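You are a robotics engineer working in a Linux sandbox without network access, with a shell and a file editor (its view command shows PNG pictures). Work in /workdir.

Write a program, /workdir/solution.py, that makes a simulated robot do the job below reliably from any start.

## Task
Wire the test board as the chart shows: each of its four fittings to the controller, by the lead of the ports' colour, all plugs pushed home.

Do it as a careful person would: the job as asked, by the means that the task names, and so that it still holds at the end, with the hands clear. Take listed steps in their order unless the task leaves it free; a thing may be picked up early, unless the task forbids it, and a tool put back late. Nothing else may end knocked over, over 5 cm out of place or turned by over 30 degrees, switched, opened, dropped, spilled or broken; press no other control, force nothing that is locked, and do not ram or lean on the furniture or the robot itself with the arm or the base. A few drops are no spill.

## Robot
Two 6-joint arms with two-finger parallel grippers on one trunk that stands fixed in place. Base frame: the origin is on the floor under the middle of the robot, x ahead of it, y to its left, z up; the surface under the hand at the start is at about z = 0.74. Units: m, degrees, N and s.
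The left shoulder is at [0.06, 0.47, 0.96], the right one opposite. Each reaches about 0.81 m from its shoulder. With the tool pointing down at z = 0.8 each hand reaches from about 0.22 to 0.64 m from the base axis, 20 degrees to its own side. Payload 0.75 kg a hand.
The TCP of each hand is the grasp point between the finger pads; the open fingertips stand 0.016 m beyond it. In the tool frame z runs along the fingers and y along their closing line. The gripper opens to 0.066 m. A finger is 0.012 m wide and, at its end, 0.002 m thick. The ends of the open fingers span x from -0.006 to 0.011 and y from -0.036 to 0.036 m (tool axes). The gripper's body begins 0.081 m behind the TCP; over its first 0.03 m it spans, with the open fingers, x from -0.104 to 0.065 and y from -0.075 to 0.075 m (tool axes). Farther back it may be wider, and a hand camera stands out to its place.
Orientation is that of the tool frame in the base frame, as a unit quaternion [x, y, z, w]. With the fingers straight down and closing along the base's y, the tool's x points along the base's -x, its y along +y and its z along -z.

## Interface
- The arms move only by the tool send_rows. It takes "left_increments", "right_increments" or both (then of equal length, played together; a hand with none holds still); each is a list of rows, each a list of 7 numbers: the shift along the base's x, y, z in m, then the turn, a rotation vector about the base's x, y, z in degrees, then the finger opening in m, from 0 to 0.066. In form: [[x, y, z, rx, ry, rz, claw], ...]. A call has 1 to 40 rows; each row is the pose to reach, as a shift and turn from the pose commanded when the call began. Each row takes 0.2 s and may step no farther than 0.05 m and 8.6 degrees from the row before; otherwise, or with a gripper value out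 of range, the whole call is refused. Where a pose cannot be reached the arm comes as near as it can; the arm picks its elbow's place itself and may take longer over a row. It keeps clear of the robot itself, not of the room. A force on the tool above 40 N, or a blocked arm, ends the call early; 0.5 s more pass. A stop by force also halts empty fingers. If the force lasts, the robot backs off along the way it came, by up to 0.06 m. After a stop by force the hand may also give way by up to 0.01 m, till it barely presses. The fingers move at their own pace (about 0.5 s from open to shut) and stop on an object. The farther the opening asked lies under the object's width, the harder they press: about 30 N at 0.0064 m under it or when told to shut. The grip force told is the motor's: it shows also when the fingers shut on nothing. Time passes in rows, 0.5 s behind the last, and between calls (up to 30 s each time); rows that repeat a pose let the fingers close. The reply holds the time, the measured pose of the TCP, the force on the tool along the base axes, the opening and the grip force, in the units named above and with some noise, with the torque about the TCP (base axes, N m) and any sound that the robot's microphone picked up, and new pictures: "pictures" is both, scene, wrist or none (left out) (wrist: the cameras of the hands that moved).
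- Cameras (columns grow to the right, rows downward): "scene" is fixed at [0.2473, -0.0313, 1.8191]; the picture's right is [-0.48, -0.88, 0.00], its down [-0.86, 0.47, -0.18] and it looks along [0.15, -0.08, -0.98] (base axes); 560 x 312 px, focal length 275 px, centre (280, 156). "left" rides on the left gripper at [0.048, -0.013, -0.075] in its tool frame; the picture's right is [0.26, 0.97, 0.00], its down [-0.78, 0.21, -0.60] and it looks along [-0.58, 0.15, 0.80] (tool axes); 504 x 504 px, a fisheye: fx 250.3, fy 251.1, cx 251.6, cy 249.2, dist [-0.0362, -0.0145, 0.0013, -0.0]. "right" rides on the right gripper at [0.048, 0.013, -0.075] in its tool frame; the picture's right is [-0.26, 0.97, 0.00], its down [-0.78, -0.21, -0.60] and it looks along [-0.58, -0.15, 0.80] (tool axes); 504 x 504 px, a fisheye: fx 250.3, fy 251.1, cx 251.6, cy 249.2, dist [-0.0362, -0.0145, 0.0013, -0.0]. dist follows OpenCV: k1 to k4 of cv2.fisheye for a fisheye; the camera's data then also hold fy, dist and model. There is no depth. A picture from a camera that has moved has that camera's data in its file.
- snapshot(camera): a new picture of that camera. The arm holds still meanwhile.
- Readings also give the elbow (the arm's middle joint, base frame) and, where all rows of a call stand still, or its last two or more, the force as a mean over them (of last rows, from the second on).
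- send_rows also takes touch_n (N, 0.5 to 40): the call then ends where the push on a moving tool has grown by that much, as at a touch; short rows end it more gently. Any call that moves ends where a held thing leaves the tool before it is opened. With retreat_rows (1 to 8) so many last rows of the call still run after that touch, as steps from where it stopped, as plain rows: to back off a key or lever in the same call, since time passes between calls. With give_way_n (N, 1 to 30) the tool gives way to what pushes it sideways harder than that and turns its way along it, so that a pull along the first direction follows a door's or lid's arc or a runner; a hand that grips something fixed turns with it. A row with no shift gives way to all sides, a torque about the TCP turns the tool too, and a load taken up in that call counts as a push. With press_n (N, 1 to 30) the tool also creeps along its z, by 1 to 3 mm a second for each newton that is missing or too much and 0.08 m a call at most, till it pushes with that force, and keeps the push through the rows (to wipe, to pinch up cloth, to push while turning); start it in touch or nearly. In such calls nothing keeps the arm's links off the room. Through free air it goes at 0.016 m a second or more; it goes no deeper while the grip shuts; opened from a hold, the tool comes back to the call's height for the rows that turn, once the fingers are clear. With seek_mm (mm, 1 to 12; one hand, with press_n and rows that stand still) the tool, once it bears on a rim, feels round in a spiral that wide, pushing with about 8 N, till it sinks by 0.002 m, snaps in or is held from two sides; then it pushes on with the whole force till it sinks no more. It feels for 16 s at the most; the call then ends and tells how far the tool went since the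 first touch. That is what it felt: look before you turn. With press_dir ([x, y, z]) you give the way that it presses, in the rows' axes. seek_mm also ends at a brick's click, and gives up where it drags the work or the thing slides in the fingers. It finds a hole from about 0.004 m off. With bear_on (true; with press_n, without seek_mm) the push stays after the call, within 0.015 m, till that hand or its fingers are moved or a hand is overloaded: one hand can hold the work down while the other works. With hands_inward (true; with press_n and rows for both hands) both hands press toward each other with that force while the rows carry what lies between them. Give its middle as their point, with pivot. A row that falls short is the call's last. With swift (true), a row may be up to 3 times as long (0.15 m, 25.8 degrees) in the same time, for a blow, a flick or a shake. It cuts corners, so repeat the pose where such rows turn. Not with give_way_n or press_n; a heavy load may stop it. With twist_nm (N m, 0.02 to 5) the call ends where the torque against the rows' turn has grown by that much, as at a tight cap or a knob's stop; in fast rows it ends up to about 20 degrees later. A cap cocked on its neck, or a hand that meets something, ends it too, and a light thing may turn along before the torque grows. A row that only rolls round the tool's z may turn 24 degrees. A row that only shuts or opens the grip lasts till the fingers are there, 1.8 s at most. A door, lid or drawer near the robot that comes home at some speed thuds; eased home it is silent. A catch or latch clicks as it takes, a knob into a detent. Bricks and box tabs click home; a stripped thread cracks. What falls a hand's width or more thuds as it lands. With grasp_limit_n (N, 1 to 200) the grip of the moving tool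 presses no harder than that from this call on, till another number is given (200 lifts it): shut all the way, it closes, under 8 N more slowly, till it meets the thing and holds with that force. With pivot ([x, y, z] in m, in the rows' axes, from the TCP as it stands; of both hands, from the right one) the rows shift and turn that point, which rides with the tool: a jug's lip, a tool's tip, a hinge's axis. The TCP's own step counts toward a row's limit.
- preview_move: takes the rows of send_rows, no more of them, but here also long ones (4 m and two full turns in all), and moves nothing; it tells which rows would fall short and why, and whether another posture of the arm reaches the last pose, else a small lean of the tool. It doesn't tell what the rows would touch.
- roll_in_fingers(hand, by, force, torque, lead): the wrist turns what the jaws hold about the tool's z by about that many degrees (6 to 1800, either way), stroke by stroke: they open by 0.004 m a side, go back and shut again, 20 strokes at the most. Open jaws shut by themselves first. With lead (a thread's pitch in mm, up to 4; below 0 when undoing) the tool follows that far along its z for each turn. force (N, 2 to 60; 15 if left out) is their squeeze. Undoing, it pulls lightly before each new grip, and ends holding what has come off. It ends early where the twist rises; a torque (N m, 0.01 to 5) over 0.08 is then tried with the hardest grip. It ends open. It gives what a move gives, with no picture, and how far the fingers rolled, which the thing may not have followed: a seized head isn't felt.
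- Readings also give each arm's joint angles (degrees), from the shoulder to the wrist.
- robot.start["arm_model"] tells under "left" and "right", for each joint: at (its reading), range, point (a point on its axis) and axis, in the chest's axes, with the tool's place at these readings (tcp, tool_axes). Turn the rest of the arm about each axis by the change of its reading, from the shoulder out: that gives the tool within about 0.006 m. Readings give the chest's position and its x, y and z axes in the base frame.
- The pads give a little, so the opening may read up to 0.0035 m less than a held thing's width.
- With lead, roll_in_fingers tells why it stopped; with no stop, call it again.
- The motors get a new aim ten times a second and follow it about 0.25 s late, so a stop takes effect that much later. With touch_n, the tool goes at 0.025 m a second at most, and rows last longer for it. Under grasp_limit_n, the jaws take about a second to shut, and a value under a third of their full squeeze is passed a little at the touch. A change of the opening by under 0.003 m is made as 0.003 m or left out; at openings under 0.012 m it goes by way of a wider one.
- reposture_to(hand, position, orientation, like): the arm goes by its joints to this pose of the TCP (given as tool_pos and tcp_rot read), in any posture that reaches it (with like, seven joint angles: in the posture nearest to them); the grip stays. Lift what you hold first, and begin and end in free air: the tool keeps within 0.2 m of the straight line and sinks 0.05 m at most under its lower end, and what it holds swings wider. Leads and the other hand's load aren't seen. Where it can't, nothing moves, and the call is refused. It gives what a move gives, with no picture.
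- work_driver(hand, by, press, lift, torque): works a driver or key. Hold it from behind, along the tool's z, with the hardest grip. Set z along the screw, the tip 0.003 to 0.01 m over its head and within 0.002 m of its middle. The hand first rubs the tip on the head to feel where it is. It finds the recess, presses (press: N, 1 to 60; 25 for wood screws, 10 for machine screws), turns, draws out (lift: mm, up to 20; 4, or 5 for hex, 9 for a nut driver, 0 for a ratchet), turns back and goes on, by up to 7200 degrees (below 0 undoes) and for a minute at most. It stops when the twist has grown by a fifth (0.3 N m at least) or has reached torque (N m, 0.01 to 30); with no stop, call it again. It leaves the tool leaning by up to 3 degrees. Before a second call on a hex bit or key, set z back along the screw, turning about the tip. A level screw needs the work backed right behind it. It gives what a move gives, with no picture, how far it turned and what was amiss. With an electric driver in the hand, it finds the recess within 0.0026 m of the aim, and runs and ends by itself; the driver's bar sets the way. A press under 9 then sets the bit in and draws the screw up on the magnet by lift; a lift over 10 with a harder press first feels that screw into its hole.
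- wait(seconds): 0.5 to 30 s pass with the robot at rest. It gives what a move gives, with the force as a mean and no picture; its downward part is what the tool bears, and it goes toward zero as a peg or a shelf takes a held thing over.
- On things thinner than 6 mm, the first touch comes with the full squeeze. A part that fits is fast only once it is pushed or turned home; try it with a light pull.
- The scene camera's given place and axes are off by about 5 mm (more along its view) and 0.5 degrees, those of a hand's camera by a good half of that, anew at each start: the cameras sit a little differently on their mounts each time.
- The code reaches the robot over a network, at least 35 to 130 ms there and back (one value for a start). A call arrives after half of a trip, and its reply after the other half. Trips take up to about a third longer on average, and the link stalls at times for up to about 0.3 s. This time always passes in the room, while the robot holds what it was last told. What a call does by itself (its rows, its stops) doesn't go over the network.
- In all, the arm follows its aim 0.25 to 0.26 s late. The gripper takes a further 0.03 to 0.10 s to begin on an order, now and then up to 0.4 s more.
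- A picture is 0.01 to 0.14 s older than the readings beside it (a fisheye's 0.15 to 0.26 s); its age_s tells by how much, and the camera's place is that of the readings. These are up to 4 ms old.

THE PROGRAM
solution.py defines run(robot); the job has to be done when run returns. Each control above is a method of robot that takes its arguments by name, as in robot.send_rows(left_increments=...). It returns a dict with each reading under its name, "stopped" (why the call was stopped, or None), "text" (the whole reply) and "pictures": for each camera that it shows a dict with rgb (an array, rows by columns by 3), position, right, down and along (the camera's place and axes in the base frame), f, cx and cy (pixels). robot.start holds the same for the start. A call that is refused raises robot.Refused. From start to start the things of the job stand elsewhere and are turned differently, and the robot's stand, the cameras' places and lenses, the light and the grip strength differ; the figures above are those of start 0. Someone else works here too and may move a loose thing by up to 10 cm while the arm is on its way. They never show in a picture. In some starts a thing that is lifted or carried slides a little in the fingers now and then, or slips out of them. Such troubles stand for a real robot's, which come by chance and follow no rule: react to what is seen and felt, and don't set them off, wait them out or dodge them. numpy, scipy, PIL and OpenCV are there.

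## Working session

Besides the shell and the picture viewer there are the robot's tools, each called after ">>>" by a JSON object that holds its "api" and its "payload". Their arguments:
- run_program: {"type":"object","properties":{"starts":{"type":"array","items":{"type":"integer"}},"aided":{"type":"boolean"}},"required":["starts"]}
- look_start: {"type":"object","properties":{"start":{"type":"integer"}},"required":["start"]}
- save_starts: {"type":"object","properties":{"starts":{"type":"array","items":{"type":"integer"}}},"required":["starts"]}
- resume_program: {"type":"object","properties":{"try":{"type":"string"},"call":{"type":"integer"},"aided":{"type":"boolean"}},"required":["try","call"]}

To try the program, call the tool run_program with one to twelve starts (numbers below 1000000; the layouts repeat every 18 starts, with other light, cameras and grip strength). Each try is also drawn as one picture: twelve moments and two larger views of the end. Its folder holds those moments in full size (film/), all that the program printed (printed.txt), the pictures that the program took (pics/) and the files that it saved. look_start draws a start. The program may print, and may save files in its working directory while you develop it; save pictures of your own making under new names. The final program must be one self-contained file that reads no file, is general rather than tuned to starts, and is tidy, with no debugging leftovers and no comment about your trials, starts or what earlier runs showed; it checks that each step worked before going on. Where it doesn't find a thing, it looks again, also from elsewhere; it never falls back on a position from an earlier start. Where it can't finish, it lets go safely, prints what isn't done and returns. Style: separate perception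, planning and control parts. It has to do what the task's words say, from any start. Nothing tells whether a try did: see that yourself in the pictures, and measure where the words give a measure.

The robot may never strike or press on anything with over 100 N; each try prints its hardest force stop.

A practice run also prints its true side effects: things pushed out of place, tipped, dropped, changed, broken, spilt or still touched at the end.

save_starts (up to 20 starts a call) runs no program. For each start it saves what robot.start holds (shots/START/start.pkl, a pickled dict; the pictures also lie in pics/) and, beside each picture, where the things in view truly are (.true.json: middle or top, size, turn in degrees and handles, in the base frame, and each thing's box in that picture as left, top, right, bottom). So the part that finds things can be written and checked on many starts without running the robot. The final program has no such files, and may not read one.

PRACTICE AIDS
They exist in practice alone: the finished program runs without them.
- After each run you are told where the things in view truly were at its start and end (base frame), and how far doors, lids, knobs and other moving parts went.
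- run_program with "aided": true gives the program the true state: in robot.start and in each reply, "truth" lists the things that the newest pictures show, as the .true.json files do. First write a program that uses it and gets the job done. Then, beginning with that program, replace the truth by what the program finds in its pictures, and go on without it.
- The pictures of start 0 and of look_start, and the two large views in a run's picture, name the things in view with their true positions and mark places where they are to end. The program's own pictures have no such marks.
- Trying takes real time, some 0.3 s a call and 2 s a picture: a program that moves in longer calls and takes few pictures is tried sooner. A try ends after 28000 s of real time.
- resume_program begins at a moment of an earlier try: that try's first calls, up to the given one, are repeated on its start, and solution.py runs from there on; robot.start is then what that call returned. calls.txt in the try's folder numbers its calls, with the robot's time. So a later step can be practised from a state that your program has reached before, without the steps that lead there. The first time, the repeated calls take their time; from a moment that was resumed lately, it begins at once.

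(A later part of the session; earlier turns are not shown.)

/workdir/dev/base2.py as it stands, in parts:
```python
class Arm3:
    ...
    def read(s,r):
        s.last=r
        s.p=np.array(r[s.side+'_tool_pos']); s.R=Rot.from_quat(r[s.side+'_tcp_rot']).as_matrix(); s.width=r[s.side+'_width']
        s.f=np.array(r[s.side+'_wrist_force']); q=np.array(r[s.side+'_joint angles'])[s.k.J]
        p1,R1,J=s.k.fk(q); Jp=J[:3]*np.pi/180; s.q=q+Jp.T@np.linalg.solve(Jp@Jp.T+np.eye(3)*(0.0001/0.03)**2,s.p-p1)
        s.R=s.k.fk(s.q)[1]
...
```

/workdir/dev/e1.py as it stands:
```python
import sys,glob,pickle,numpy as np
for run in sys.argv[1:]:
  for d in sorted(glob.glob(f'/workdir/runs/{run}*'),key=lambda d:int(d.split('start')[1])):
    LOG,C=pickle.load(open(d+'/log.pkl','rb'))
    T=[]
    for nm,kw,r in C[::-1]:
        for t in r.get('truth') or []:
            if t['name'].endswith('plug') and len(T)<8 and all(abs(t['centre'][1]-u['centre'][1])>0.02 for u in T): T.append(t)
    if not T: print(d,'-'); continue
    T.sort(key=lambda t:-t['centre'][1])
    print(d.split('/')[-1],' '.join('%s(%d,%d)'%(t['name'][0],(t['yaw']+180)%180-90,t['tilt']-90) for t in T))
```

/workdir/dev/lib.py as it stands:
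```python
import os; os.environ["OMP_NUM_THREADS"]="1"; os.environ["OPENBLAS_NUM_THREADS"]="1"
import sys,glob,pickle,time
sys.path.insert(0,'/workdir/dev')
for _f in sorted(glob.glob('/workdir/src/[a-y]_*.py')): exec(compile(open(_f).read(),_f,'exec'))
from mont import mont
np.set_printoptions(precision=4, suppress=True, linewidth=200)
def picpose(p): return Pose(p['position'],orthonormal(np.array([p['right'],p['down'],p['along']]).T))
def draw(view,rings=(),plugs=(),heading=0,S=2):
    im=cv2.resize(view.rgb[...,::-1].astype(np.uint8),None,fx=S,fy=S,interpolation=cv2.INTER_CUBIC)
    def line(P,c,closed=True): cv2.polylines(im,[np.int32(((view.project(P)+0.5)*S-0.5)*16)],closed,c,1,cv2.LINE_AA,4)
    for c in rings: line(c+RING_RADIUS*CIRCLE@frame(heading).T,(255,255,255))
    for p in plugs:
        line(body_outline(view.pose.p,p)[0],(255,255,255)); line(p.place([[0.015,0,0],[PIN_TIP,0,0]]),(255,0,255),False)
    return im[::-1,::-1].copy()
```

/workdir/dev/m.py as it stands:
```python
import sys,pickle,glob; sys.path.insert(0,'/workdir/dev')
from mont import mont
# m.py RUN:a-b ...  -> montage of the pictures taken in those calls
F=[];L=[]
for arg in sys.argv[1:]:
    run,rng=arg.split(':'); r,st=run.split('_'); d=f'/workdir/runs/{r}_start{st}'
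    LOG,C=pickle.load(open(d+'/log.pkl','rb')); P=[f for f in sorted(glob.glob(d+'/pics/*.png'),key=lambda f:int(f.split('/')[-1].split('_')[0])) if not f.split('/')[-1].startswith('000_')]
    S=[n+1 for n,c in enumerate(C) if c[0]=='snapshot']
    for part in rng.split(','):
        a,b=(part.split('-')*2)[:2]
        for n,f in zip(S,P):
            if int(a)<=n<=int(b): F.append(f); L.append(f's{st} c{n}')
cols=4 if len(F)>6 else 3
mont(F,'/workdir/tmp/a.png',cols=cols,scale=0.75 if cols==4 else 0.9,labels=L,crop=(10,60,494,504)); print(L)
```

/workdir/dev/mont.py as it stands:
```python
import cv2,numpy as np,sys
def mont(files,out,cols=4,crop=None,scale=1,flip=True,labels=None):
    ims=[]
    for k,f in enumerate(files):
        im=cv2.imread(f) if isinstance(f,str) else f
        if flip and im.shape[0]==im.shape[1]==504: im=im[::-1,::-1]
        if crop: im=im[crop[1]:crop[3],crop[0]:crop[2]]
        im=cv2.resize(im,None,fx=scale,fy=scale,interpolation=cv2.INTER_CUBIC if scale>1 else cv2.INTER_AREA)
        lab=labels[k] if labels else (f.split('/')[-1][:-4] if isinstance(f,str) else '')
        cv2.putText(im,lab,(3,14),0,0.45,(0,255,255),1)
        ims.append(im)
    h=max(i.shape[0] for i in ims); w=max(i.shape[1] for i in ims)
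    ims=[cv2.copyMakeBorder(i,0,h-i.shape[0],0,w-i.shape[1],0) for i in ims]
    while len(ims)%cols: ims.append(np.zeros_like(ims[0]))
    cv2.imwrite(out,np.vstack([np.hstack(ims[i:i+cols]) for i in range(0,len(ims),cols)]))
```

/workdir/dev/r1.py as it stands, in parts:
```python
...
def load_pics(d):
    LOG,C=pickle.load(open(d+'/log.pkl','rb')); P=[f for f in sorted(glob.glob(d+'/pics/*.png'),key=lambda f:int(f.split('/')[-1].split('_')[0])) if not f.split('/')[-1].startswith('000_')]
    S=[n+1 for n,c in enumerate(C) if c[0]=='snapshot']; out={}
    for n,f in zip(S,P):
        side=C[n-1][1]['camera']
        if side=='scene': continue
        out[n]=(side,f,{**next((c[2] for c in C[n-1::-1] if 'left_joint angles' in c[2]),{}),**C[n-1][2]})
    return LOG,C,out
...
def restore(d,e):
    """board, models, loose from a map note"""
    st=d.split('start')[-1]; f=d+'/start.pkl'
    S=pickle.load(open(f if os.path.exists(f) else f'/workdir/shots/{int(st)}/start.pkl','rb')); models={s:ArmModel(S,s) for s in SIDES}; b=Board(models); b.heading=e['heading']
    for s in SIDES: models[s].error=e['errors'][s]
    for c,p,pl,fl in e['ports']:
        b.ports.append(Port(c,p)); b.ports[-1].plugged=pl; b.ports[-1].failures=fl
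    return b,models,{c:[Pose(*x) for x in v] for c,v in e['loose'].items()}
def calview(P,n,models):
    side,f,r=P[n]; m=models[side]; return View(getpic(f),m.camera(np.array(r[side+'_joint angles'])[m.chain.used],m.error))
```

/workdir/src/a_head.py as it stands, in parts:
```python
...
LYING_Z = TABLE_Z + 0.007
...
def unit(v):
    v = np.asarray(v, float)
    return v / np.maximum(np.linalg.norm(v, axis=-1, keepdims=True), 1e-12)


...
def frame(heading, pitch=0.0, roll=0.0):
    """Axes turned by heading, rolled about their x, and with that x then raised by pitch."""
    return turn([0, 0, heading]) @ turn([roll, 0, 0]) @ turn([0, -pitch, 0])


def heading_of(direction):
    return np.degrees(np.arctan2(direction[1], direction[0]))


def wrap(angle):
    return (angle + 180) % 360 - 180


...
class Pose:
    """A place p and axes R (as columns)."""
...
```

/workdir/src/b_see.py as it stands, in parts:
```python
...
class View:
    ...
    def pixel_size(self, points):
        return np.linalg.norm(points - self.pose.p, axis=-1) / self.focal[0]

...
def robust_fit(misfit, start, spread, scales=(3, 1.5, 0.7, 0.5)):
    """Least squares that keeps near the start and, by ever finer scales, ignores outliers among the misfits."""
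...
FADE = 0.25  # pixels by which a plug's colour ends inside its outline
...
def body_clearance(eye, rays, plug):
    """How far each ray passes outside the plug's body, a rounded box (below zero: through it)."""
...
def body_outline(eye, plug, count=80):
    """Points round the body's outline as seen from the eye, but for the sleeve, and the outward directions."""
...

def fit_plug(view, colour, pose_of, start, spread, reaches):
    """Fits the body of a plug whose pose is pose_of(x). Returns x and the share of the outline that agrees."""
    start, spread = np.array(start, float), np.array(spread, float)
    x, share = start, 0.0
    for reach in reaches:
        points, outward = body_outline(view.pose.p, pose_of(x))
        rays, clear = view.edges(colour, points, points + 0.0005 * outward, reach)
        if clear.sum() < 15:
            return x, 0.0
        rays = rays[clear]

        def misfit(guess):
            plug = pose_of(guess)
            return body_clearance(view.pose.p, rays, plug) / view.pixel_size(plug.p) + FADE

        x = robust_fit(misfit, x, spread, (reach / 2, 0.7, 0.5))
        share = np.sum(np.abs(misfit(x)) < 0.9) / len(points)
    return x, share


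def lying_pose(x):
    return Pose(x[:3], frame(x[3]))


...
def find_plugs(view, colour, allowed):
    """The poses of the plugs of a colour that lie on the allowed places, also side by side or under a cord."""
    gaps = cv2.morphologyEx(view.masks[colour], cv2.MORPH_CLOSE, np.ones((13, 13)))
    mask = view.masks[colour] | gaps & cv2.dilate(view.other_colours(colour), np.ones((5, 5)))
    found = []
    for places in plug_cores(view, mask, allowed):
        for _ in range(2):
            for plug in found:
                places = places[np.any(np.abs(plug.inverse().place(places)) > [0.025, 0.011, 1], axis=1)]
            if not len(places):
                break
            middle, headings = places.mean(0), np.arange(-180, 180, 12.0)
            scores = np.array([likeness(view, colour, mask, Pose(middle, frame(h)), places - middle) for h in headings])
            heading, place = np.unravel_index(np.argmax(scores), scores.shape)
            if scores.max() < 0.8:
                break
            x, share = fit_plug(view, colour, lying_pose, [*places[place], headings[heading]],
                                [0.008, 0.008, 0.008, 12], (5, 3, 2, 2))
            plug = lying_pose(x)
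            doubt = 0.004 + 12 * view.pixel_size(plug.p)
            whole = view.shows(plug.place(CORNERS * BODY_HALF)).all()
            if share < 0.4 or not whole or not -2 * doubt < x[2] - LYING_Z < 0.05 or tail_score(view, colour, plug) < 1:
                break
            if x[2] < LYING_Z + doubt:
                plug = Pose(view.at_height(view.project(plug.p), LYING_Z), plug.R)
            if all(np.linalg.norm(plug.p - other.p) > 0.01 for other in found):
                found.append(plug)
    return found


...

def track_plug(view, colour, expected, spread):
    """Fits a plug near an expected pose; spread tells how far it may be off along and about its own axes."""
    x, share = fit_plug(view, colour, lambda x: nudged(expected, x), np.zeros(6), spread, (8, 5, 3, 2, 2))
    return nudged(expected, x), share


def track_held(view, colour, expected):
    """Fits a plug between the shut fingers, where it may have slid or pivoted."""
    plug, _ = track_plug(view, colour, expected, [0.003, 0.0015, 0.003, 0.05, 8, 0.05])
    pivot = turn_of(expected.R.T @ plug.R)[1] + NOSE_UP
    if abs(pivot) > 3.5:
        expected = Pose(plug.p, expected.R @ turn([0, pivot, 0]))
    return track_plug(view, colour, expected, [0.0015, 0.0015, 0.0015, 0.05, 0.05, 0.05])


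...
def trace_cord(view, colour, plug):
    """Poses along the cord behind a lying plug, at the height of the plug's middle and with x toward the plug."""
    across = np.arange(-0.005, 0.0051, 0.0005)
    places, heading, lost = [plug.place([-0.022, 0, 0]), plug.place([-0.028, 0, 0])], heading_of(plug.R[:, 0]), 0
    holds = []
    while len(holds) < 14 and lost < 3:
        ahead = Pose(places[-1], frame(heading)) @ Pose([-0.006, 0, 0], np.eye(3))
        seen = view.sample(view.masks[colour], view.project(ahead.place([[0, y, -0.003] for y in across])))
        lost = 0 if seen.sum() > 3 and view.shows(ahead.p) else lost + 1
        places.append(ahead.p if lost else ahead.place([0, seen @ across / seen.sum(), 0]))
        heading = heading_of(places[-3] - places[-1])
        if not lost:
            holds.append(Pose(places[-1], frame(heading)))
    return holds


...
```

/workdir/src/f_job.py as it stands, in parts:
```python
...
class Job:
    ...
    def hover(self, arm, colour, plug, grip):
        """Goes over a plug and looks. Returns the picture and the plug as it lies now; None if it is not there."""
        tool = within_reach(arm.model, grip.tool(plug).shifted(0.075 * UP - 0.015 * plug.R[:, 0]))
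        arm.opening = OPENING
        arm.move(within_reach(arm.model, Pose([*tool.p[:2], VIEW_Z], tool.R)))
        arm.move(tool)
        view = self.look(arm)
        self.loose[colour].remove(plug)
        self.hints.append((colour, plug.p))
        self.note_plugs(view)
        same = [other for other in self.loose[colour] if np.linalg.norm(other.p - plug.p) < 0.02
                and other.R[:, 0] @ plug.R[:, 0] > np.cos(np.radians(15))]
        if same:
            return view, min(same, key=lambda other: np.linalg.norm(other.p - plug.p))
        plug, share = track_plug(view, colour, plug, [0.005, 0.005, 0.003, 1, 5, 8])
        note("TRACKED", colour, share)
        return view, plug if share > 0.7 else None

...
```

>>> {"api": "run_program", "payload": {"starts": [53,54,57,58,59,61], "aided": true}}

```text
start 53: the program ran to its end; ended at 694 s after 466 calls; force stops 1, the hardest at 40 N; side effects: none; picture: runs/026_start53/film.png
truly, at the start (base frame, m): red lead middle [0.344, 0.115, 0.743]; red plug middle [0.46, 0.139, 0.747], turned -93.0 degrees; red plug middle [0.457, 0.079, 0.747], turned -93.0 degrees; yellow lead middle [0.362, 0.28, 0.743]; yellow plug middle [0.481, 0.275, 0.747], turned -107.0 degrees; yellow plug middle [0.464, 0.218, 0.747], turned -107.0 degrees; blue lead middle [0.324, -0.141, 0.743]; blue plug middle [0.412, -0.221, 0.747], turned -118.0 degrees; blue plug middle [0.44, -0.168, 0.747], turned -118.0 degrees; green lead middle [0.373, -0.007, 0.743]; green plug middle [0.479, -0.06, 0.747], turned -102.0 degrees; green plug middle [0.492, -0.001, 0.747], turned -102.0 degrees
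truly, at the end (base frame, m): red lead middle [0.44, 0.224, 0.765]; red plug middle [0.528, 0.36, 0.779], turned -90.0 degrees; red plug middle [0.529, 0.085, 0.778], turned -91.0 degrees; yellow lead middle [0.418, 0.193, 0.758]; yellow plug middle [0.529, 0.25, 0.779], turned -90.0 degrees; yellow plug middle [0.529, 0.135, 0.779], turned -91.0 degrees; blue lead middle [0.418, -0.073, 0.758]; blue plug middle [0.529, -0.13, 0.779], turned -90.0 degrees; blue plug middle [0.529, -0.015, 0.779], turned -90.0 degrees; green lead middle [0.442, -0.102, 0.763]; green plug middle [0.529, -0.24, 0.779], turned -90.0 degrees; green plug middle [0.529, 0.035, 0.779], turned -90.0 degrees; brown box lid flap middle [0.425, 0.633, 0.741], turned to 0.0 degrees (shut 90.0, open 0.0); brown box lid middle [0.425, 0.734, 0.741], turned to 0.0 degrees (shut 90.0, open 0.0)
truly, parts that move: brown box lid flap turns from 90 (shut) to 0 (open) degrees: 0 at the start, 0 to 0 on the way, 0 at the end; brown box right lid wing turns from 90 (shut) to 0 (open) degrees: 0 at the start, 0 to 0 on the way, 0 at the end; brown box lid turns from 90 (shut) to 0 (open) degrees: 0 at the start, 0 to 0 on the way, 0 at the end; brown box left lid wing turns from 90 (shut) to 0 (open) degrees: 0 at the start, 0 to 0 on the way, 0 at the end

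start 54: the program ran to its end; ended at 594 s after 415 calls; force stops 0; side effects: none; picture: runs/026_start54/film.png
truly, at the start (base frame, m): red lead middle [0.363, 0.045, 0.743]; red plug middle [0.473, 0.09, 0.747], turned -82.0 degrees; red plug middle [0.481, 0.03, 0.747], turned -82.0 degrees; yellow lead middle [0.379, 0.177, 0.743]; yellow plug middle [0.497, 0.188, 0.747], turned -99.0 degrees; yellow plug middle [0.488, 0.128, 0.747], turned -99.0 degrees; blue lead middle [0.349, -0.213, 0.743]; blue plug middle [0.451, -0.273, 0.747], turned -106.0 degrees; blue plug middle [0.468, -0.216, 0.747], turned -106.0 degrees; green lead middle [0.324, -0.087, 0.743]; green plug middle [0.417, -0.161, 0.747], turned -114.0 degrees; green plug middle [0.441, -0.107, 0.747], turned -114.0 degrees
truly, at the end (base frame, m): red lead middle [0.442, 0.122, 0.763]; red plug middle [0.529, 0.26, 0.779], turned -90.0 degrees; red plug middle [0.529, -0.015, 0.778], turned -90.0 degrees; yellow lead middle [0.418, 0.093, 0.758]; yellow plug middle [0.529, 0.15, 0.778], turned -91.0 degrees; yellow plug middle [0.529, 0.035, 0.779], turned -90.0 degrees; blue lead middle [0.418, -0.173, 0.759]; blue plug middle [0.529, -0.23, 0.778], turned -90.0 degrees; blue plug middle [0.529, -0.115, 0.779], turned -90.0 degrees; green lead middle [0.442, -0.202, 0.764]; green plug middle [0.529, -0.34, 0.779], turned -90.0 degrees; green plug middle [0.529, -0.065, 0.779], turned -90.0 degrees; brown box lid flap middle [0.425, 0.533, 0.741], turned to 0.0 degrees (shut 90.0, open 0.0); brown box right lid wing middle [0.314, 0.631, 0.741], turned to 0.0 degrees (shut 90.0, open 0.0); brown box lid middle [0.425, 0.634, 0.741], turned to 0.0 degrees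 (shut 90.0, open 0.0); brown box left lid wing middle [0.536, 0.631, 0.741], turned to 0.0 degrees (shut 90.0, open 0.0)
truly, parts that move: brown box lid flap turns from 90 (shut) to 0 (open) degrees: 0 at the start, 0 to 0 on the way, 0 at the end; brown box right lid wing turns from 90 (shut) to 0 (open) degrees: 0 at the start, 0 to 0 on the way, 0 at the end; brown box lid turns from 90 (shut) to 0 (open) degrees: 0 at the start, 0 to 0 on the way, 0 at the end; brown box left lid wing turns from 90 (shut) to 0 (open) degrees: 0 at the start, 0 to 0 on the way, 0 at the end

start 57: the program ran to its end; ended at 797 s after 533 calls; force stops 0; side effects: none; picture: runs/026_start57/film.png
truly, at the start (base frame, m): red lead middle [0.324, 0.167, 0.743]; red plug middle [0.442, 0.167, 0.747], turned -105.0 degrees; red plug middle [0.427, 0.109, 0.747], turned -105.0 degrees; yellow lead middle [0.323, 0.35, 0.743]; yellow plug middle [0.442, 0.358, 0.747], turned -101.0 degrees; yellow plug middle [0.43, 0.299, 0.747], turned -101.0 degrees; blue lead middle [0.303, -0.155, 0.743]; blue plug middle [0.41, -0.205, 0.747], turned -100.0 degrees; blue plug middle [0.421, -0.146, 0.747], turned -100.0 degrees; green lead middle [0.34, -0.064, 0.743]; green plug middle [0.457, -0.048, 0.747], turned -68.0 degrees; green plug middle [0.434, 0.007, 0.747], turned -68.0 degrees
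truly, at the end (base frame, m): red lead middle [0.391, 0.273, 0.766]; red plug middle [0.479, 0.41, 0.779], turned -90.0 degrees; red plug middle [0.479, 0.135, 0.779], turned -90.0 degrees; yellow lead middle [0.368, 0.242, 0.758]; yellow plug middle [0.479, 0.3, 0.779], turned -90.0 degrees; yellow plug middle [0.479, 0.185, 0.778], turned -90.0 degrees; blue lead middle [0.368, -0.022, 0.759]; blue plug middle [0.479, -0.08, 0.778], turned -90.0 degrees; blue plug middle [0.479, 0.035, 0.779], turned -90.0 degrees; green lead middle [0.392, -0.051, 0.763]; green plug middle [0.479, -0.19, 0.778], turned -90.0 degrees; green plug middle [0.479, 0.085, 0.779], turned -90.0 degrees; brown box lid flap middle [0.375, 0.683, 0.741], turned to 0.0 degrees (shut 90.0, open 0.0); brown box lid middle [0.375, 0.785, 0.741], turned to 0.0 degrees (shut 90.0, open 0.0)
truly, parts that move: brown box lid flap turns from 90 (shut) to 0 (open) degrees: 0 at the start, 0 to 0 on the way, 0 at the end; brown box left lid wing turns from 90 (shut) to 0 (open) degrees: 0 at the start, 0 to 0 on the way, 0 at the end; brown box lid turns from 90 (shut) to 0 (open) degrees: 0 at the start, 0 to 0 on the way, 0 at the end; brown box right lid wing turns from 90 (shut) to 0 (open) degrees: 0 at the start, 0 to 0 on the way, 0 at the end; brown box back wall turns from 90 (shut) to 0 (open) degrees: -0 at the start, -0 to -0 on the way, -0 at the end

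start 58: the program ran to its end; ended at 737 s after 496 calls; force stops 0; side effects: none; picture: runs/026_start58/film.png
truly, at the start (base frame, m): red lead middle [0.343, 0.084, 0.743]; red plug middle [0.433, 0.161, 0.747], turned -64.0 degrees; red plug middle [0.46, 0.108, 0.747], turned -64.0 degrees; yellow lead middle [0.283, 0.256, 0.743]; yellow plug middle [0.4, 0.273, 0.747], turned -96.0 degrees; yellow plug middle [0.394, 0.214, 0.747], turned -96.0 degrees; blue lead middle [0.319, -0.255, 0.743]; blue plug middle [0.431, -0.215, 0.747], turned -56.0 degrees; blue plug middle [0.397, -0.165, 0.747], turned -56.0 degrees; green lead middle [0.343, -0.062, 0.743]; green plug middle [0.454, -0.021, 0.747], turned -55.0 degrees; green plug middle [0.419, 0.029, 0.747], turned -55.0 degrees; wiring chart middle [0.761, 0.056, 0.873], turned -101.0 degrees
truly, at the end (base frame, m): red lead middle [0.391, 0.172, 0.764]; red plug middle [0.479, 0.31, 0.779], turned -90.0 degrees; red plug middle [0.479, 0.035, 0.778], turned -90.0 degrees; yellow lead middle [0.368, 0.144, 0.759]; yellow plug middle [0.479, 0.2, 0.779], turned -90.0 degrees; yellow plug middle [0.479, 0.085, 0.779], turned -90.0 degrees; blue lead middle [0.368, -0.123, 0.758]; blue plug middle [0.479, -0.18, 0.778], turned -90.0 degrees; blue plug middle [0.479, -0.065, 0.779], turned -90.0 degrees; green lead middle [0.391, -0.152, 0.766]; green plug middle [0.479, -0.015, 0.779], turned -89.0 degrees; brown box lid flap middle [0.375, 0.583, 0.741], turned to 0.0 degrees (shut 90.0, open 0.0); brown box lid middle [0.375, 0.685, 0.741], turned to 0.0 degrees (shut 90.0, open 0.0); brown box left lid wing middle [0.486, 0.681, 0.741], turned to 0.0 degrees (shut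 90.0, open 0.0)
truly, parts that move: brown box lid flap turns from 90 (shut) to 0 (open) degrees: 0 at the start, 0 to 0 on the way, 0 at the end; brown box lid turns from 90 (shut) to 0 (open) degrees: 0 at the start, 0 to 0 on the way, 0 at the end; brown box right lid wing turns from 90 (shut) to 0 (open) degrees: 0 at the start, 0 to 0 on the way, 0 at the end; brown box left lid wing turns from 90 (shut) to 0 (open) degrees: 0 at the start, 0 to 0 on the way, 0 at the end; brown box back wall turns from 90 (shut) to 0 (open) degrees: -0 at the start, -0 to -0 on the way, -0 at the end

start 59: the program ran to its end; ended at 968 s after 559 calls; force stops 0; side effects: none; picture: runs/026_start59/film.png
truly, at the start (base frame, m): red lead middle [0.321, -0.08, 0.743]; red plug middle [0.433, -0.04, 0.747], turned -85.0 degrees; red plug middle [0.438, -0.1, 0.747], turned -85.0 degrees; yellow lead middle [0.337, 0.141, 0.743]; yellow plug middle [0.452, 0.111, 0.747], turned -119.0 degrees; yellow plug middle [0.423, 0.059, 0.747], turned -119.0 degrees; blue lead middle [0.332, -0.313, 0.743]; blue plug middle [0.439, -0.364, 0.747], turned -101.0 degrees; blue plug middle [0.45, -0.305, 0.747], turned -101.0 degrees; green lead middle [0.322, -0.228, 0.743]; green plug middle [0.44, -0.236, 0.747], turned -79.0 degrees; green plug middle [0.429, -0.178, 0.747], turned -79.0 degrees
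truly, at the end (base frame, m): red lead middle [0.349, 0.136, 0.754]; red plug middle [0.479, 0.21, 0.779], turned -90.0 degrees; red plug middle [0.386, -0.025, 0.75], turned -157.0 degrees; yellow lead middle [0.369, 0.042, 0.756]; yellow plug middle [0.479, 0.1, 0.778], turned -90.0 degrees; yellow plug middle [0.479, -0.015, 0.778], turned -90.0 degrees; blue lead middle [0.368, -0.223, 0.759]; blue plug middle [0.479, -0.28, 0.778], turned -90.0 degrees; blue plug middle [0.479, -0.165, 0.779], turned -89.0 degrees; green lead middle [0.392, -0.253, 0.765]; green plug middle [0.479, -0.389, 0.779], turned -91.0 degrees; green plug middle [0.479, -0.115, 0.779], turned -90.0 degrees
truly, parts that move: brown box lid flap turns from 90 (shut) to 0 (open) degrees: 0 at the start, 0 to 0 on the way, 0 at the end; brown box lid turns from 90 (shut) to 0 (open) degrees: 0 at the start, 0 to 0 on the way, 0 at the end; brown box right lid wing turns from 90 (shut) to 0 (open) degrees: 0 at the start, 0 to 0 on the way, 0 at the end; brown box left lid wing turns from 90 (shut) to 0 (open) degrees: 0 at the start, 0 to 0 on the way, 0 at the end; brown box left back ear turns from 90 (shut) to 0 (open) degrees: 0 at the start, 0 to 0 on the way, 0 at the end; brown box back wall turns from 90 (shut) to 0 (open) degrees: -0 at the start, -0 to -0 on the way, -0 at the end
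Not done: the red lead is plugged in at 1 of its 2 ends.
The last setback: the fingers shut to 0.0000 m, which is not the red lead.

start 61: the program ran to its end; ended at 751 s after 485 calls; force stops 0; side effects: none; picture: runs/026_start61/film.png
truly, at the start (base frame, m): red lead middle [0.289, 0.185, 0.743]; red plug middle [0.406, 0.204, 0.747], turned -95.0 degrees; red plug middle [0.4, 0.144, 0.747], turned -95.0 degrees; yellow lead middle [0.32, 0.422, 0.743]; yellow plug middle [0.438, 0.41, 0.747], turned -111.0 degrees; yellow plug middle [0.417, 0.354, 0.747], turned -111.0 degrees; blue lead middle [0.302, -0.129, 0.743]; blue plug middle [0.399, -0.198, 0.747], turned -111.0 degrees; blue plug middle [0.421, -0.142, 0.747], turned -111.0 degrees; green lead middle [0.302, 0.028, 0.743]; green plug middle [0.409, -0.023, 0.747], turned -101.0 degrees; green plug middle [0.421, 0.036, 0.747], turned -101.0 degrees; wiring chart middle [0.72, 0.17, 0.873], turned -94.0 degrees
truly, at the end (base frame, m): red lead middle [0.391, 0.271, 0.764]; red plug middle [0.478, 0.41, 0.779], turned -90.0 degrees; red plug middle [0.479, 0.135, 0.779], turned -90.0 degrees; yellow lead middle [0.368, 0.245, 0.758]; yellow plug middle [0.479, 0.3, 0.778], turned -90.0 degrees; yellow plug middle [0.479, 0.185, 0.779], turned -90.0 degrees; blue lead middle [0.368, -0.023, 0.759]; blue plug middle [0.479, -0.08, 0.779], turned -90.0 degrees; blue plug middle [0.479, 0.035, 0.779], turned -90.0 degrees; green lead middle [0.391, -0.051, 0.764]; green plug middle [0.478, -0.19, 0.778], turned -90.0 degrees; green plug middle [0.479, 0.085, 0.778], turned -90.0 degrees; brown box lid flap middle [0.375, 0.683, 0.741], turned to 0.0 degrees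 (shut 90.0, open 0.0); brown box lid middle [0.375, 0.785, 0.741], turned to 0.0 degrees (shut 90.0, open 0.0)
truly, parts that move: brown box lid flap turns from 90 (shut) to 0 (open) degrees: 0 at the start, 0 to 0 on the way, 0 at the end; brown box right lid wing turns from 90 (shut) to 0 (open) degrees: 0 at the start, 0 to 0 on the way, 0 at the end; brown box lid turns from 90 (shut) to 0 (open) degrees: 0 at the start, 0 to 0 on the way, 0 at the end; brown box left lid wing turns from 90 (shut) to 0 (open) degrees: 0 at the start, 0 to 0 on the way, 0 at the end
```

```bash
cd /workdir; sed -i 's/3000 if V else 900/3000 if V else 1400/; s/for x in a)\[:60\])/for x in a).replace("the ","")[:34])/' dev/s.py; python3 dev/s.py 026; python3 dev/e1.py 026
```

```text
026_start53 465 |g +15 |g~ h |b DROP@90(2 9) HEARD@91(thud) SETBACK@94(blue plug slipped out of fingers) h |r X[7.7 0.3 0.6]@130 21 +18 h? h |r~ h |y +12 |y DROP@224(0 9) SETBACK@228(yellow plug slipped out of fingers) h? h |y +12 |b +12 |b DROP@313(1 6) SETBACK@317(blue plug slipped out of fingers) h |r +15 r:1.4 |b DRAW@359(blue 4.0 1.6 0.058 20) h |b +15 |g +15 r:0.0 r:1.5 END@465(8 r-1,0) ## 
026_start54 414 |r +12 r:1.4 |y DROP@68(4 6) HEARD@69(thud) SETBACK@73(yellow plug slipped out of fingers) h? h |y +15 |g +12 |g~ h |b DROP@180(4 7) HEARD@181(thud) SETBACK@184(blue plug slipped out of fingers) h |b +12 |y DRAW@226(yellow 4.6 1.3 0.046 20) h |y +12 |r DROP@286(6 10) SETBACK@290(red plug slipped out of fingers) h |b +15 |g +12 |r +12 END@414(8 ) ## 
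026_start57 532 |g~ h |b~ h |g~ h? h? h |b +15 |r DROP@139(1 7) SETBACK@142(red plug slipped out of fingers) h |g~ h |b +15 |g +15 |r DROP@248(5 6) SETBACK@253(red plug slipped out of fingers) h? h? h |y~ h |r~ h |r +12 |y +15 |r~ h |y DROP@399(10 12) SETBACK@405(yellow plug slipped out of fingers) h |g +12 |y +15 |r +15 END@532(8 ) ## 
026_start58 495 |g~ h? h |g~ h? h |g~ h? h |g~ h? h |r +12 |y DROP@157(1 9) SETBACK@163(yellow plug slipped out of fingers) h |g +15 h |b +15 |b DROP@256(4 6) SETBACK@259(blue plug slipped out of fingers) h |y +15 |y +15 |r DROP@345(0 7) SETBACK@348(red plug slipped out of fingers) h |b +15 |g +18 |r DRAW@426(red 4.0 2.4 0.04 20) h |r +12 END@495(8 ) ## 
026_start59 558 |r +15 h |g DROP@100(3 6) SETBACK@103(green plug slipped out of fingers) h |r~ h |y +15 |y +15 |b DROP@210(5 8) SETBACK@216(blue plug slipped out of fingers) h |b +15 |g +9 h |r DROP@303(3 10) SETBACK@307(red plug slipped out of fingers) h |g~ h |b TRACKED@334(blue 0.324) MOVED@334(blue) |b +15 |g +15 |r TRACKED@411(red 0.294) MOVED@411(red) |r SETBACK@425(fingers shut to 0.0000 m, which is) h |r TRACKED@432(red 0.0) MOVED@432(red) |r DRAW@436(red 6.5 2.8 0.04 0) SETBACK@444(fingers shut to 0.0000 m, which is) h |r TRACKED@451(red 0.0) MOVED@451(red) |r DRAW@455(red 6.4 3.6 0.052 0) SETBACK@463(fingers shut to 0.0000 m, which is) h? h |r TRACKED@473(red 0.0) MOVED@473(red) |r DRAW@478(red 6.0 4.4 0.064 -10) SETBACK@485(fingers shut to 0.0000 m, which is) h? h |r TRACKED@495(red 0.0) MOVED@495(red) |r SETBACK@509(fingers shut to 0.0000 m, which is) h |r TRACKED@516(red 0.0) MOVED@516(red) |r SETBACK@529(fingers shut to 0.0000 m, which is) h SSSSSSSSSSSS END@558(8 r-93,-29) ##  / The last setback: the fingers shut to 0.0000 m, which is not the red lead. / 
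026_start61 484 |r~ h |r +12 |y DROP@89(4 6) SETBACK@92(yellow plug slipped out of fingers) h |y +9 y:1.2 |g +12 |b DROP@178(4 6) SETBACK@182(blue plug slipped out of fingers) h |g~ h |b +15 |y DRAW@247(yellow 4.2 1.7 0.076 10) h |y DRAW@264(yellow 4.1 0.6 0.046 10) h |y +12 |r DROP@329(1 9) SETBACK@335(red plug slipped out of fingers) h |b DRAW@342(blue 4.0 1.0 0.052 10) h |b +15 |g +12 |r TRACKED@432(red 0.957) +15 END@484(8 r-1,0 g-1,-1) ## 
026_start53 r(0,-1) y(0,1) y(-1,1) r(-1,4) g(0,1) b(0,0) b(0,1) g(0,0)
026_start54 r(0,1) y(-1,2) y(0,1) r(0,3) g(0,1) b(0,1) b(0,1) g(0,1)
026_start57 r(0,1) y(0,0) y(0,2) r(0,0) g(0,1) b(0,1) b(0,2) g(0,2)
026_start58 r(0,1) y(0,0) y(0,1) r(0,2) g(1,1) b(0,0) b(0,3) g(-1,-1)
026_start59 r(0,-1) y(0,2) r(-67,-8) g(0,0) b(1,-1) b(33,0) b(0,1) g(-1,-1)
026_start61 r(0,0) y(0,3) y(0,1) r(0,-1) g(0,2) b(0,1) b(0,-1) g(0,2)
```

```bash
cd /workdir; awk '$1>=405 && $1<=465' runs/026_start59/notes.txt | grep -v settle | cut -c1-170; python3 dev/m.py 026_59:405-445
```

```text
407 check green -0.0012 0.0 False 
407 map 
407 PLAN red [ 0.403 -0.     0.747] -57 to [ 0.498 -0.062  0.78 ] left 25 0 0 5.0 0 False 
411 TRACKED red 0.2941 
411 MOVED red 
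411 map 
411 PLAN red [ 0.394 -0.002  0.775] -61 to [ 0.498 -0.062  0.78 ] right 15 7 0 3.7 0 False 
420 pick 0.7164 true [0.396, -0.012, 0.764] yaw -58.0 tilt 96 est-true [-1.6 11.8 14.6]
423 pick 0.6418 true [0.396, -0.012, 0.764] yaw -58.0 tilt 96 est-true [-0.4  9.2  9. ]
425 SETBACK the fingers shut to 0.0000 m, which is not the red lead 
429 HINT right red 0 
429 map 
429 PLAN red [ 0.417 -0.016  0.747] -56 to [ 0.498 -0.062  0.78 ] right 20 7 0 4.7 0 False 
432 TRACKED red 0.0 
432 MOVED red 
432 map 
432 PLAN red [ 0.395 -0.001  0.779] -61 to [ 0.498 -0.062  0.78 ] right 15 7 0 3.8 0 False 
436 DRAW red 6.5 2.8 0.04 0 
444 SETBACK the fingers shut to 0.0000 m, which is not the red lead 
448 HINT right red 0 
448 map 
448 PLAN red [ 0.416 -0.014  0.747] -53 to [ 0.498 -0.062  0.78 ] right 20 7 0 4.1 0 False 
451 TRACKED red 0.0 
451 MOVED red 
451 map 
451 PLAN red [ 0.395 -0.     0.78 ] -61 to [ 0.498 -0.062  0.78 ] right 15 7 0 3.7 0 False 
455 DRAW red 6.4 3.6 0.052 0 
463 SETBACK the fingers shut to 0.0000 m, which is not the red lead 
['s59 c407', 's59 c411', 's59 c416', 's59 c420', 's59 c423', 's59 c429', 's59 c432', 's59 c436']
```

View /workdir/tmp/a.png

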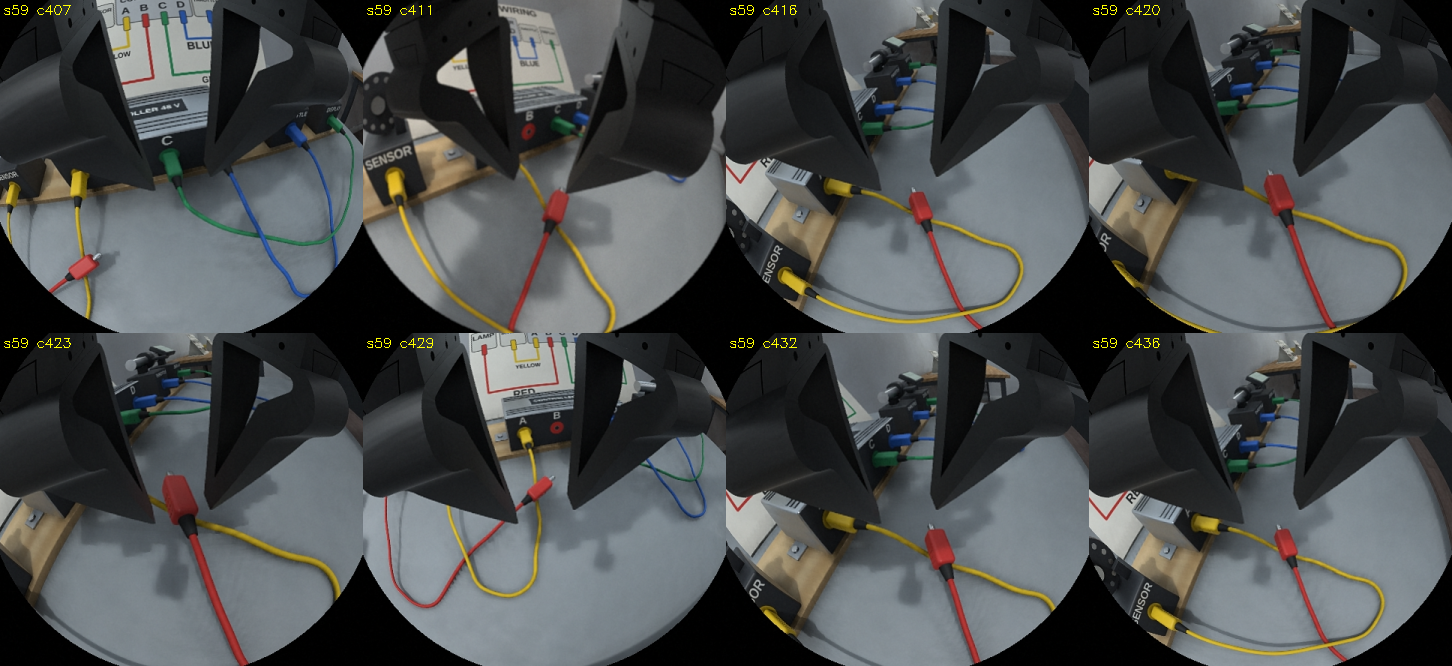

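```bash
cd /workdir; python3 - <<'EOF'
def sub(f,a,b):
    s=open(f).read(); assert s.count(a)==1,(f,a,s.count(a)); open(f,'w').write(s.replace(a,b))
B='src/b_see.py'; J='src/f_job.py'
s=open(B).read(); a=s.index("def fit_plug("); b=s.index("def lying_pose")
s=s[:a]+'''def fit_plug(views, colour, pose_of, start, spread, reaches):
    """Fits the body of a plug whose pose is pose_of(x). Returns x and the share of its outlines that agrees."""
    x, spread, share = np.array(start, float), np.array(spread, float), 0.0
    for reach in reaches:
        outlines = [body_outline(view.pose.p, pose_of(x)) for view in views]
        edges = [view.edges(colour, points, points + 0.0005 * outward, reach)
                 for view, (points, outward) in zip(views, outlines)]
        if any(clear.sum() < 15 for _, clear in edges):
            return x, 0.0

        def misfit(guess):
            plug = pose_of(guess)
            return np.concatenate([body_clearance(view.pose.p, rays[clear], plug) / view.pixel_size(plug.p) + FADE
                                   for view, (rays, clear) in zip(views, edges)])

        x = robust_fit(misfit, x, spread, (reach / 2, 0.7, 0.5))
        share = np.sum(np.abs(misfit(x)) < 0.9) / sum(len(points) for points, _ in outlines)
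    return x, share


'''+s[b:]
open(B,'w').write(s)
sub(B,"fit_plug(view, colour, lying_pose,","fit_plug([view], colour, lying_pose,")
sub(B,'''def track_plug(view, colour, expected, spread):
    """Fits a plug near an expected pose; spread tells how far it may be off along and about its own axes."""
    x, share = fit_plug(view, colour,''','''def track_plug(views, colour, expected, spread):
    """Fits a plug near an expected pose; spread tells how far it may be off along and about its own axes."""
    x, share = fit_plug(views, colour,''')
sub(B,"plug, _ = track_plug(view, colour, expected, [0.003, 0.0015","plug, _ = track_plug([view], colour, expected, [0.003, 0.0015")
sub(B,"    return track_plug(view, colour, expected, [0.0015, 0.0015","    return track_plug([view], colour, expected, [0.0015, 0.0015")
sub(B,'''def track_held(''','''def track_propped(views, colour, expected):
    """Fits a plug that may be tilted and rolled, so that its size in one picture does not tell how far away it is."""
    rays = [unit(track_plug([view], colour, expected, [0.005] * 3 + [1, 5, 5])[0].p - view.pose.p) for view in views]
    across = [np.eye(3) - np.outer(ray, ray) for ray in rays]
    centre = np.linalg.lstsq(sum(across), sum(a @ view.pose.p for a, view in zip(across, views)), rcond=None)[0]
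    starts = [Pose(centre, frame(heading_of(expected.R[:, 0]), 0, roll)) for roll in (0, -22, 22, 45)]
    return max((track_plug(views, colour, start, [0.003] * 3 + [6, 6, 5]) for start in starts), key=lambda fit: fit[1])


def track_held(''')
sub(B,"            holds.append(Pose(places[-1], frame(heading)))","            holds.append(Pose(places[-1], frame(heading)))")
sub(J,"track_plug(view, colour, plug, [0.005","track_plug([view], colour, plug, [0.005")
sub(J,"track_plug(view, colour, expected, [0.003","track_plug([view], colour, expected, [0.003")
EOF
cat > dev/u1.py <<'EOF'
from r1 import *
for d in sorted(sum([glob.glob('runs/'+r+'*') for r in sys.argv[1:]],[])):
    LOG,C,P=load_pics(d); models=None; last=None; flat=0
    for i,e in enumerate(LOG):
        if e['tag']=='map': b,models,_=restore(d,e); k=0
        if e['tag']=='pick':
            k+=1
            if k>1: continue
            prior=Pose(*e['prior']); raised=prior.p[2]>LYING_Z+0.004 or e['plug'][0][2]>LYING_Z+0.004 or e['a'][0]<0.75
            if not raised:
                flat+=1
                if flat>1: continue
            n0=max(n for n in P if n<e['n']); V=[calview(P,n,models) for n in (n0,e['n'])]
            t0=time.time(); p,sh=track_propped(V,e['colour'],prior)
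            T=[t for t in e['truth'] if t['name']==e['colour']+' plug']; t=min(T,key=lambda t:np.linalg.norm(p.p-t['centre'])) if T else dict(centre=p.p,tilt=0,yaw=0)
            print(d[5:],e['n'],'R' if raised else '-',e['colour'][0],'truez %.0f tilt %d'%(t['centre'][2]*1000-747,t['tilt']-90),'one',((e['plug'][0]-t['centre'])*1000).round(0),round(e['a'][0],2),'two',((p.p-t['centre'])*1000).round(0),round(sh,2),'pitch %d roll %d dh %d'%(np.degrees(np.arcsin(p.R[2,0])),np.degrees(np.arcsin(p.R[2,1])),wrap(2*(heading_of(p.R[:,0])-t['yaw']-90))/2),'%.1fs'%(time.time()-t0))
EOF
python3 dev/u1.py 026 024 023_start8 023_start10 021
```

```text
021_start16 29 - g truez 0 tilt 0 one [-1. -3.  1.] 1.0 two [-3. -3.  2.] 0.84 pitch -6 roll -4 dh -1 0.8s
021_start16 447 R y truez 8 tilt -33 one [-1. -1. -2.] 0.59 two [-2.  2.  1.] 0.74 pitch -33 roll -5 dh -1 0.7s
021_start16 463 R y truez 7 tilt -30 one [-4.  6.  1.] 0.65 two [-3.  5.  4.] 0.53 pitch -21 roll 25 dh -1 0.5s
021_start17 30 - g truez 0 tilt 0 one [-2. -6. -0.] 1.0 two [-3. -6.  1.] 1.0 pitch -2 roll 2 dh 0 0.8s
021_start6 29 - r truez 0 tilt 0 one [-0. -2.  1.] 1.0 two [ 1. -1.  0.] 0.99 pitch 1 roll -2 dh 0 0.8s
021_start8 28 - y truez 0 tilt 0 one [-0.  7. -1.] 0.99 two [-0.  7. -1.] 0.98 pitch 1 roll 0 dh 0 0.8s
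023_start10 55 - g truez 0 tilt 0 one [ 4. -5.  1.] 1.0 two [ 3. -4.  1.] 1.0 pitch -1 roll -1 dh 0 0.8s
023_start10 420 R g truez 5 tilt 1 one [ 5. -1.  1.] 1.0 two [ 4. -2.  2.] 0.91 pitch -2 roll -5 dh 0 0.8s
023_start8 30 - g truez 0 tilt -1 one [-1.  5.  1.] 1.0 two [ 0.  4. -2.] 0.9 pitch 11 roll 2 dh 1 0.8s
024_start16 32 - g truez 0 tilt 0 one [-0. -4.  1.] 1.0 two [-2. -5.  2.] 0.9 pitch -5 roll -2 dh -1 0.8s
024_start26 29 - g truez 0 tilt -1 one [-2.  4.  1.] 1.0 two [-2.  4.  3.] 1.0 pitch -4 roll -1 dh 0 0.8s
024_start28 34 - g truez 0 tilt 0 one [ 3. -5.  1.] 1.0 two [ 2. -5.  2.] 0.99 pitch -2 roll -3 dh 0 0.7s
024_start33 36 - r truez 0 tilt 0 one [-4.  4.  0.] 1.0 two [ 1.  7. -6.] 0.55 pitch 9 roll 78 dh -1 0.7s
024_start33 140 R g truez 0 tilt -1 one [-7.  4.  4.] 0.74 two [-3.  4.  2.] 0.75 pitch 0 roll -8 dh 0 0.7s
024_start33 244 R g truez 3 tilt -5 one [-5.  4.  2.] 0.92 two [-1.  6. -2.] 0.94 pitch -2 roll -17 dh -1 0.4s
024_start34 32 - g truez 0 tilt 0 one [-0. -2.  1.] 1.0 two [ 3. -1. -1.] 0.98 pitch 2 roll 1 dh 0 0.7s
024_start6 31 - g truez 0 tilt 0 one [3. 0. 1.] 1.0 two [3. 0. 2.] 1.0 pitch -3 roll -3 dh -1 0.7s
026_start53 29 - g truez 0 tilt 0 one [-1. -4.  0.] 1.0 two [-3. -4.  2.] 0.92 pitch -4 roll 4 dh 0 0.6s
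026_start54 29 - r truez 0 tilt 0 one [1. 8. 3.] 1.0 two [3. 9. 1.] 0.98 pitch 3 roll -3 dh 0 0.8s
026_start57 31 - g truez 0 tilt 0 one [ 8. -2. -1.] 1.0 two [13. -1. -7.] 0.85 pitch 15 roll 6 dh 1 0.8s
026_start58 28 - g truez 0 tilt 0 one [16. -2.  2.] 1.0 two [15. -2.  3.] 0.96 pitch 0 roll -2 dh 0 0.8s
026_start59 54 - r truez 0 tilt 0 one [1. 3. 2.] 1.0 two [1. 4. 2.] 0.98 pitch -1 roll -3 dh 0 0.8s
026_start59 420 R r truez 17 tilt 6 one [-2. 12. 15.] 0.72 two [4. 1. 1.] 0.95 pitch 4 roll 24 dh -2 0.7s
026_start59 504 R r truez 17 tilt 6 one [-2. 11. 14.] 0.72 two [4. 1. 3.] 0.96 pitch 3 roll 22 dh -2 0.8s
026_start59 524 R r truez 12 tilt 1 one [-3. 14. 16.] 0.64 two [3. 3. 4.] 0.95 pitch -2 roll 23 dh 0 0.8s
026_start61 30 - r truez 0 tilt 0 one [2. 2. 3.] 1.0 two [2. 2. 3.] 1.0 pitch -2 roll 1 dh 0 0.8s
026_start61 435 R r truez 24 tilt 21 one [1. 1. 4.] 0.9 two [2. 2. 1.] 0.94 pitch 20 roll -5 dh 2 0.4s
```

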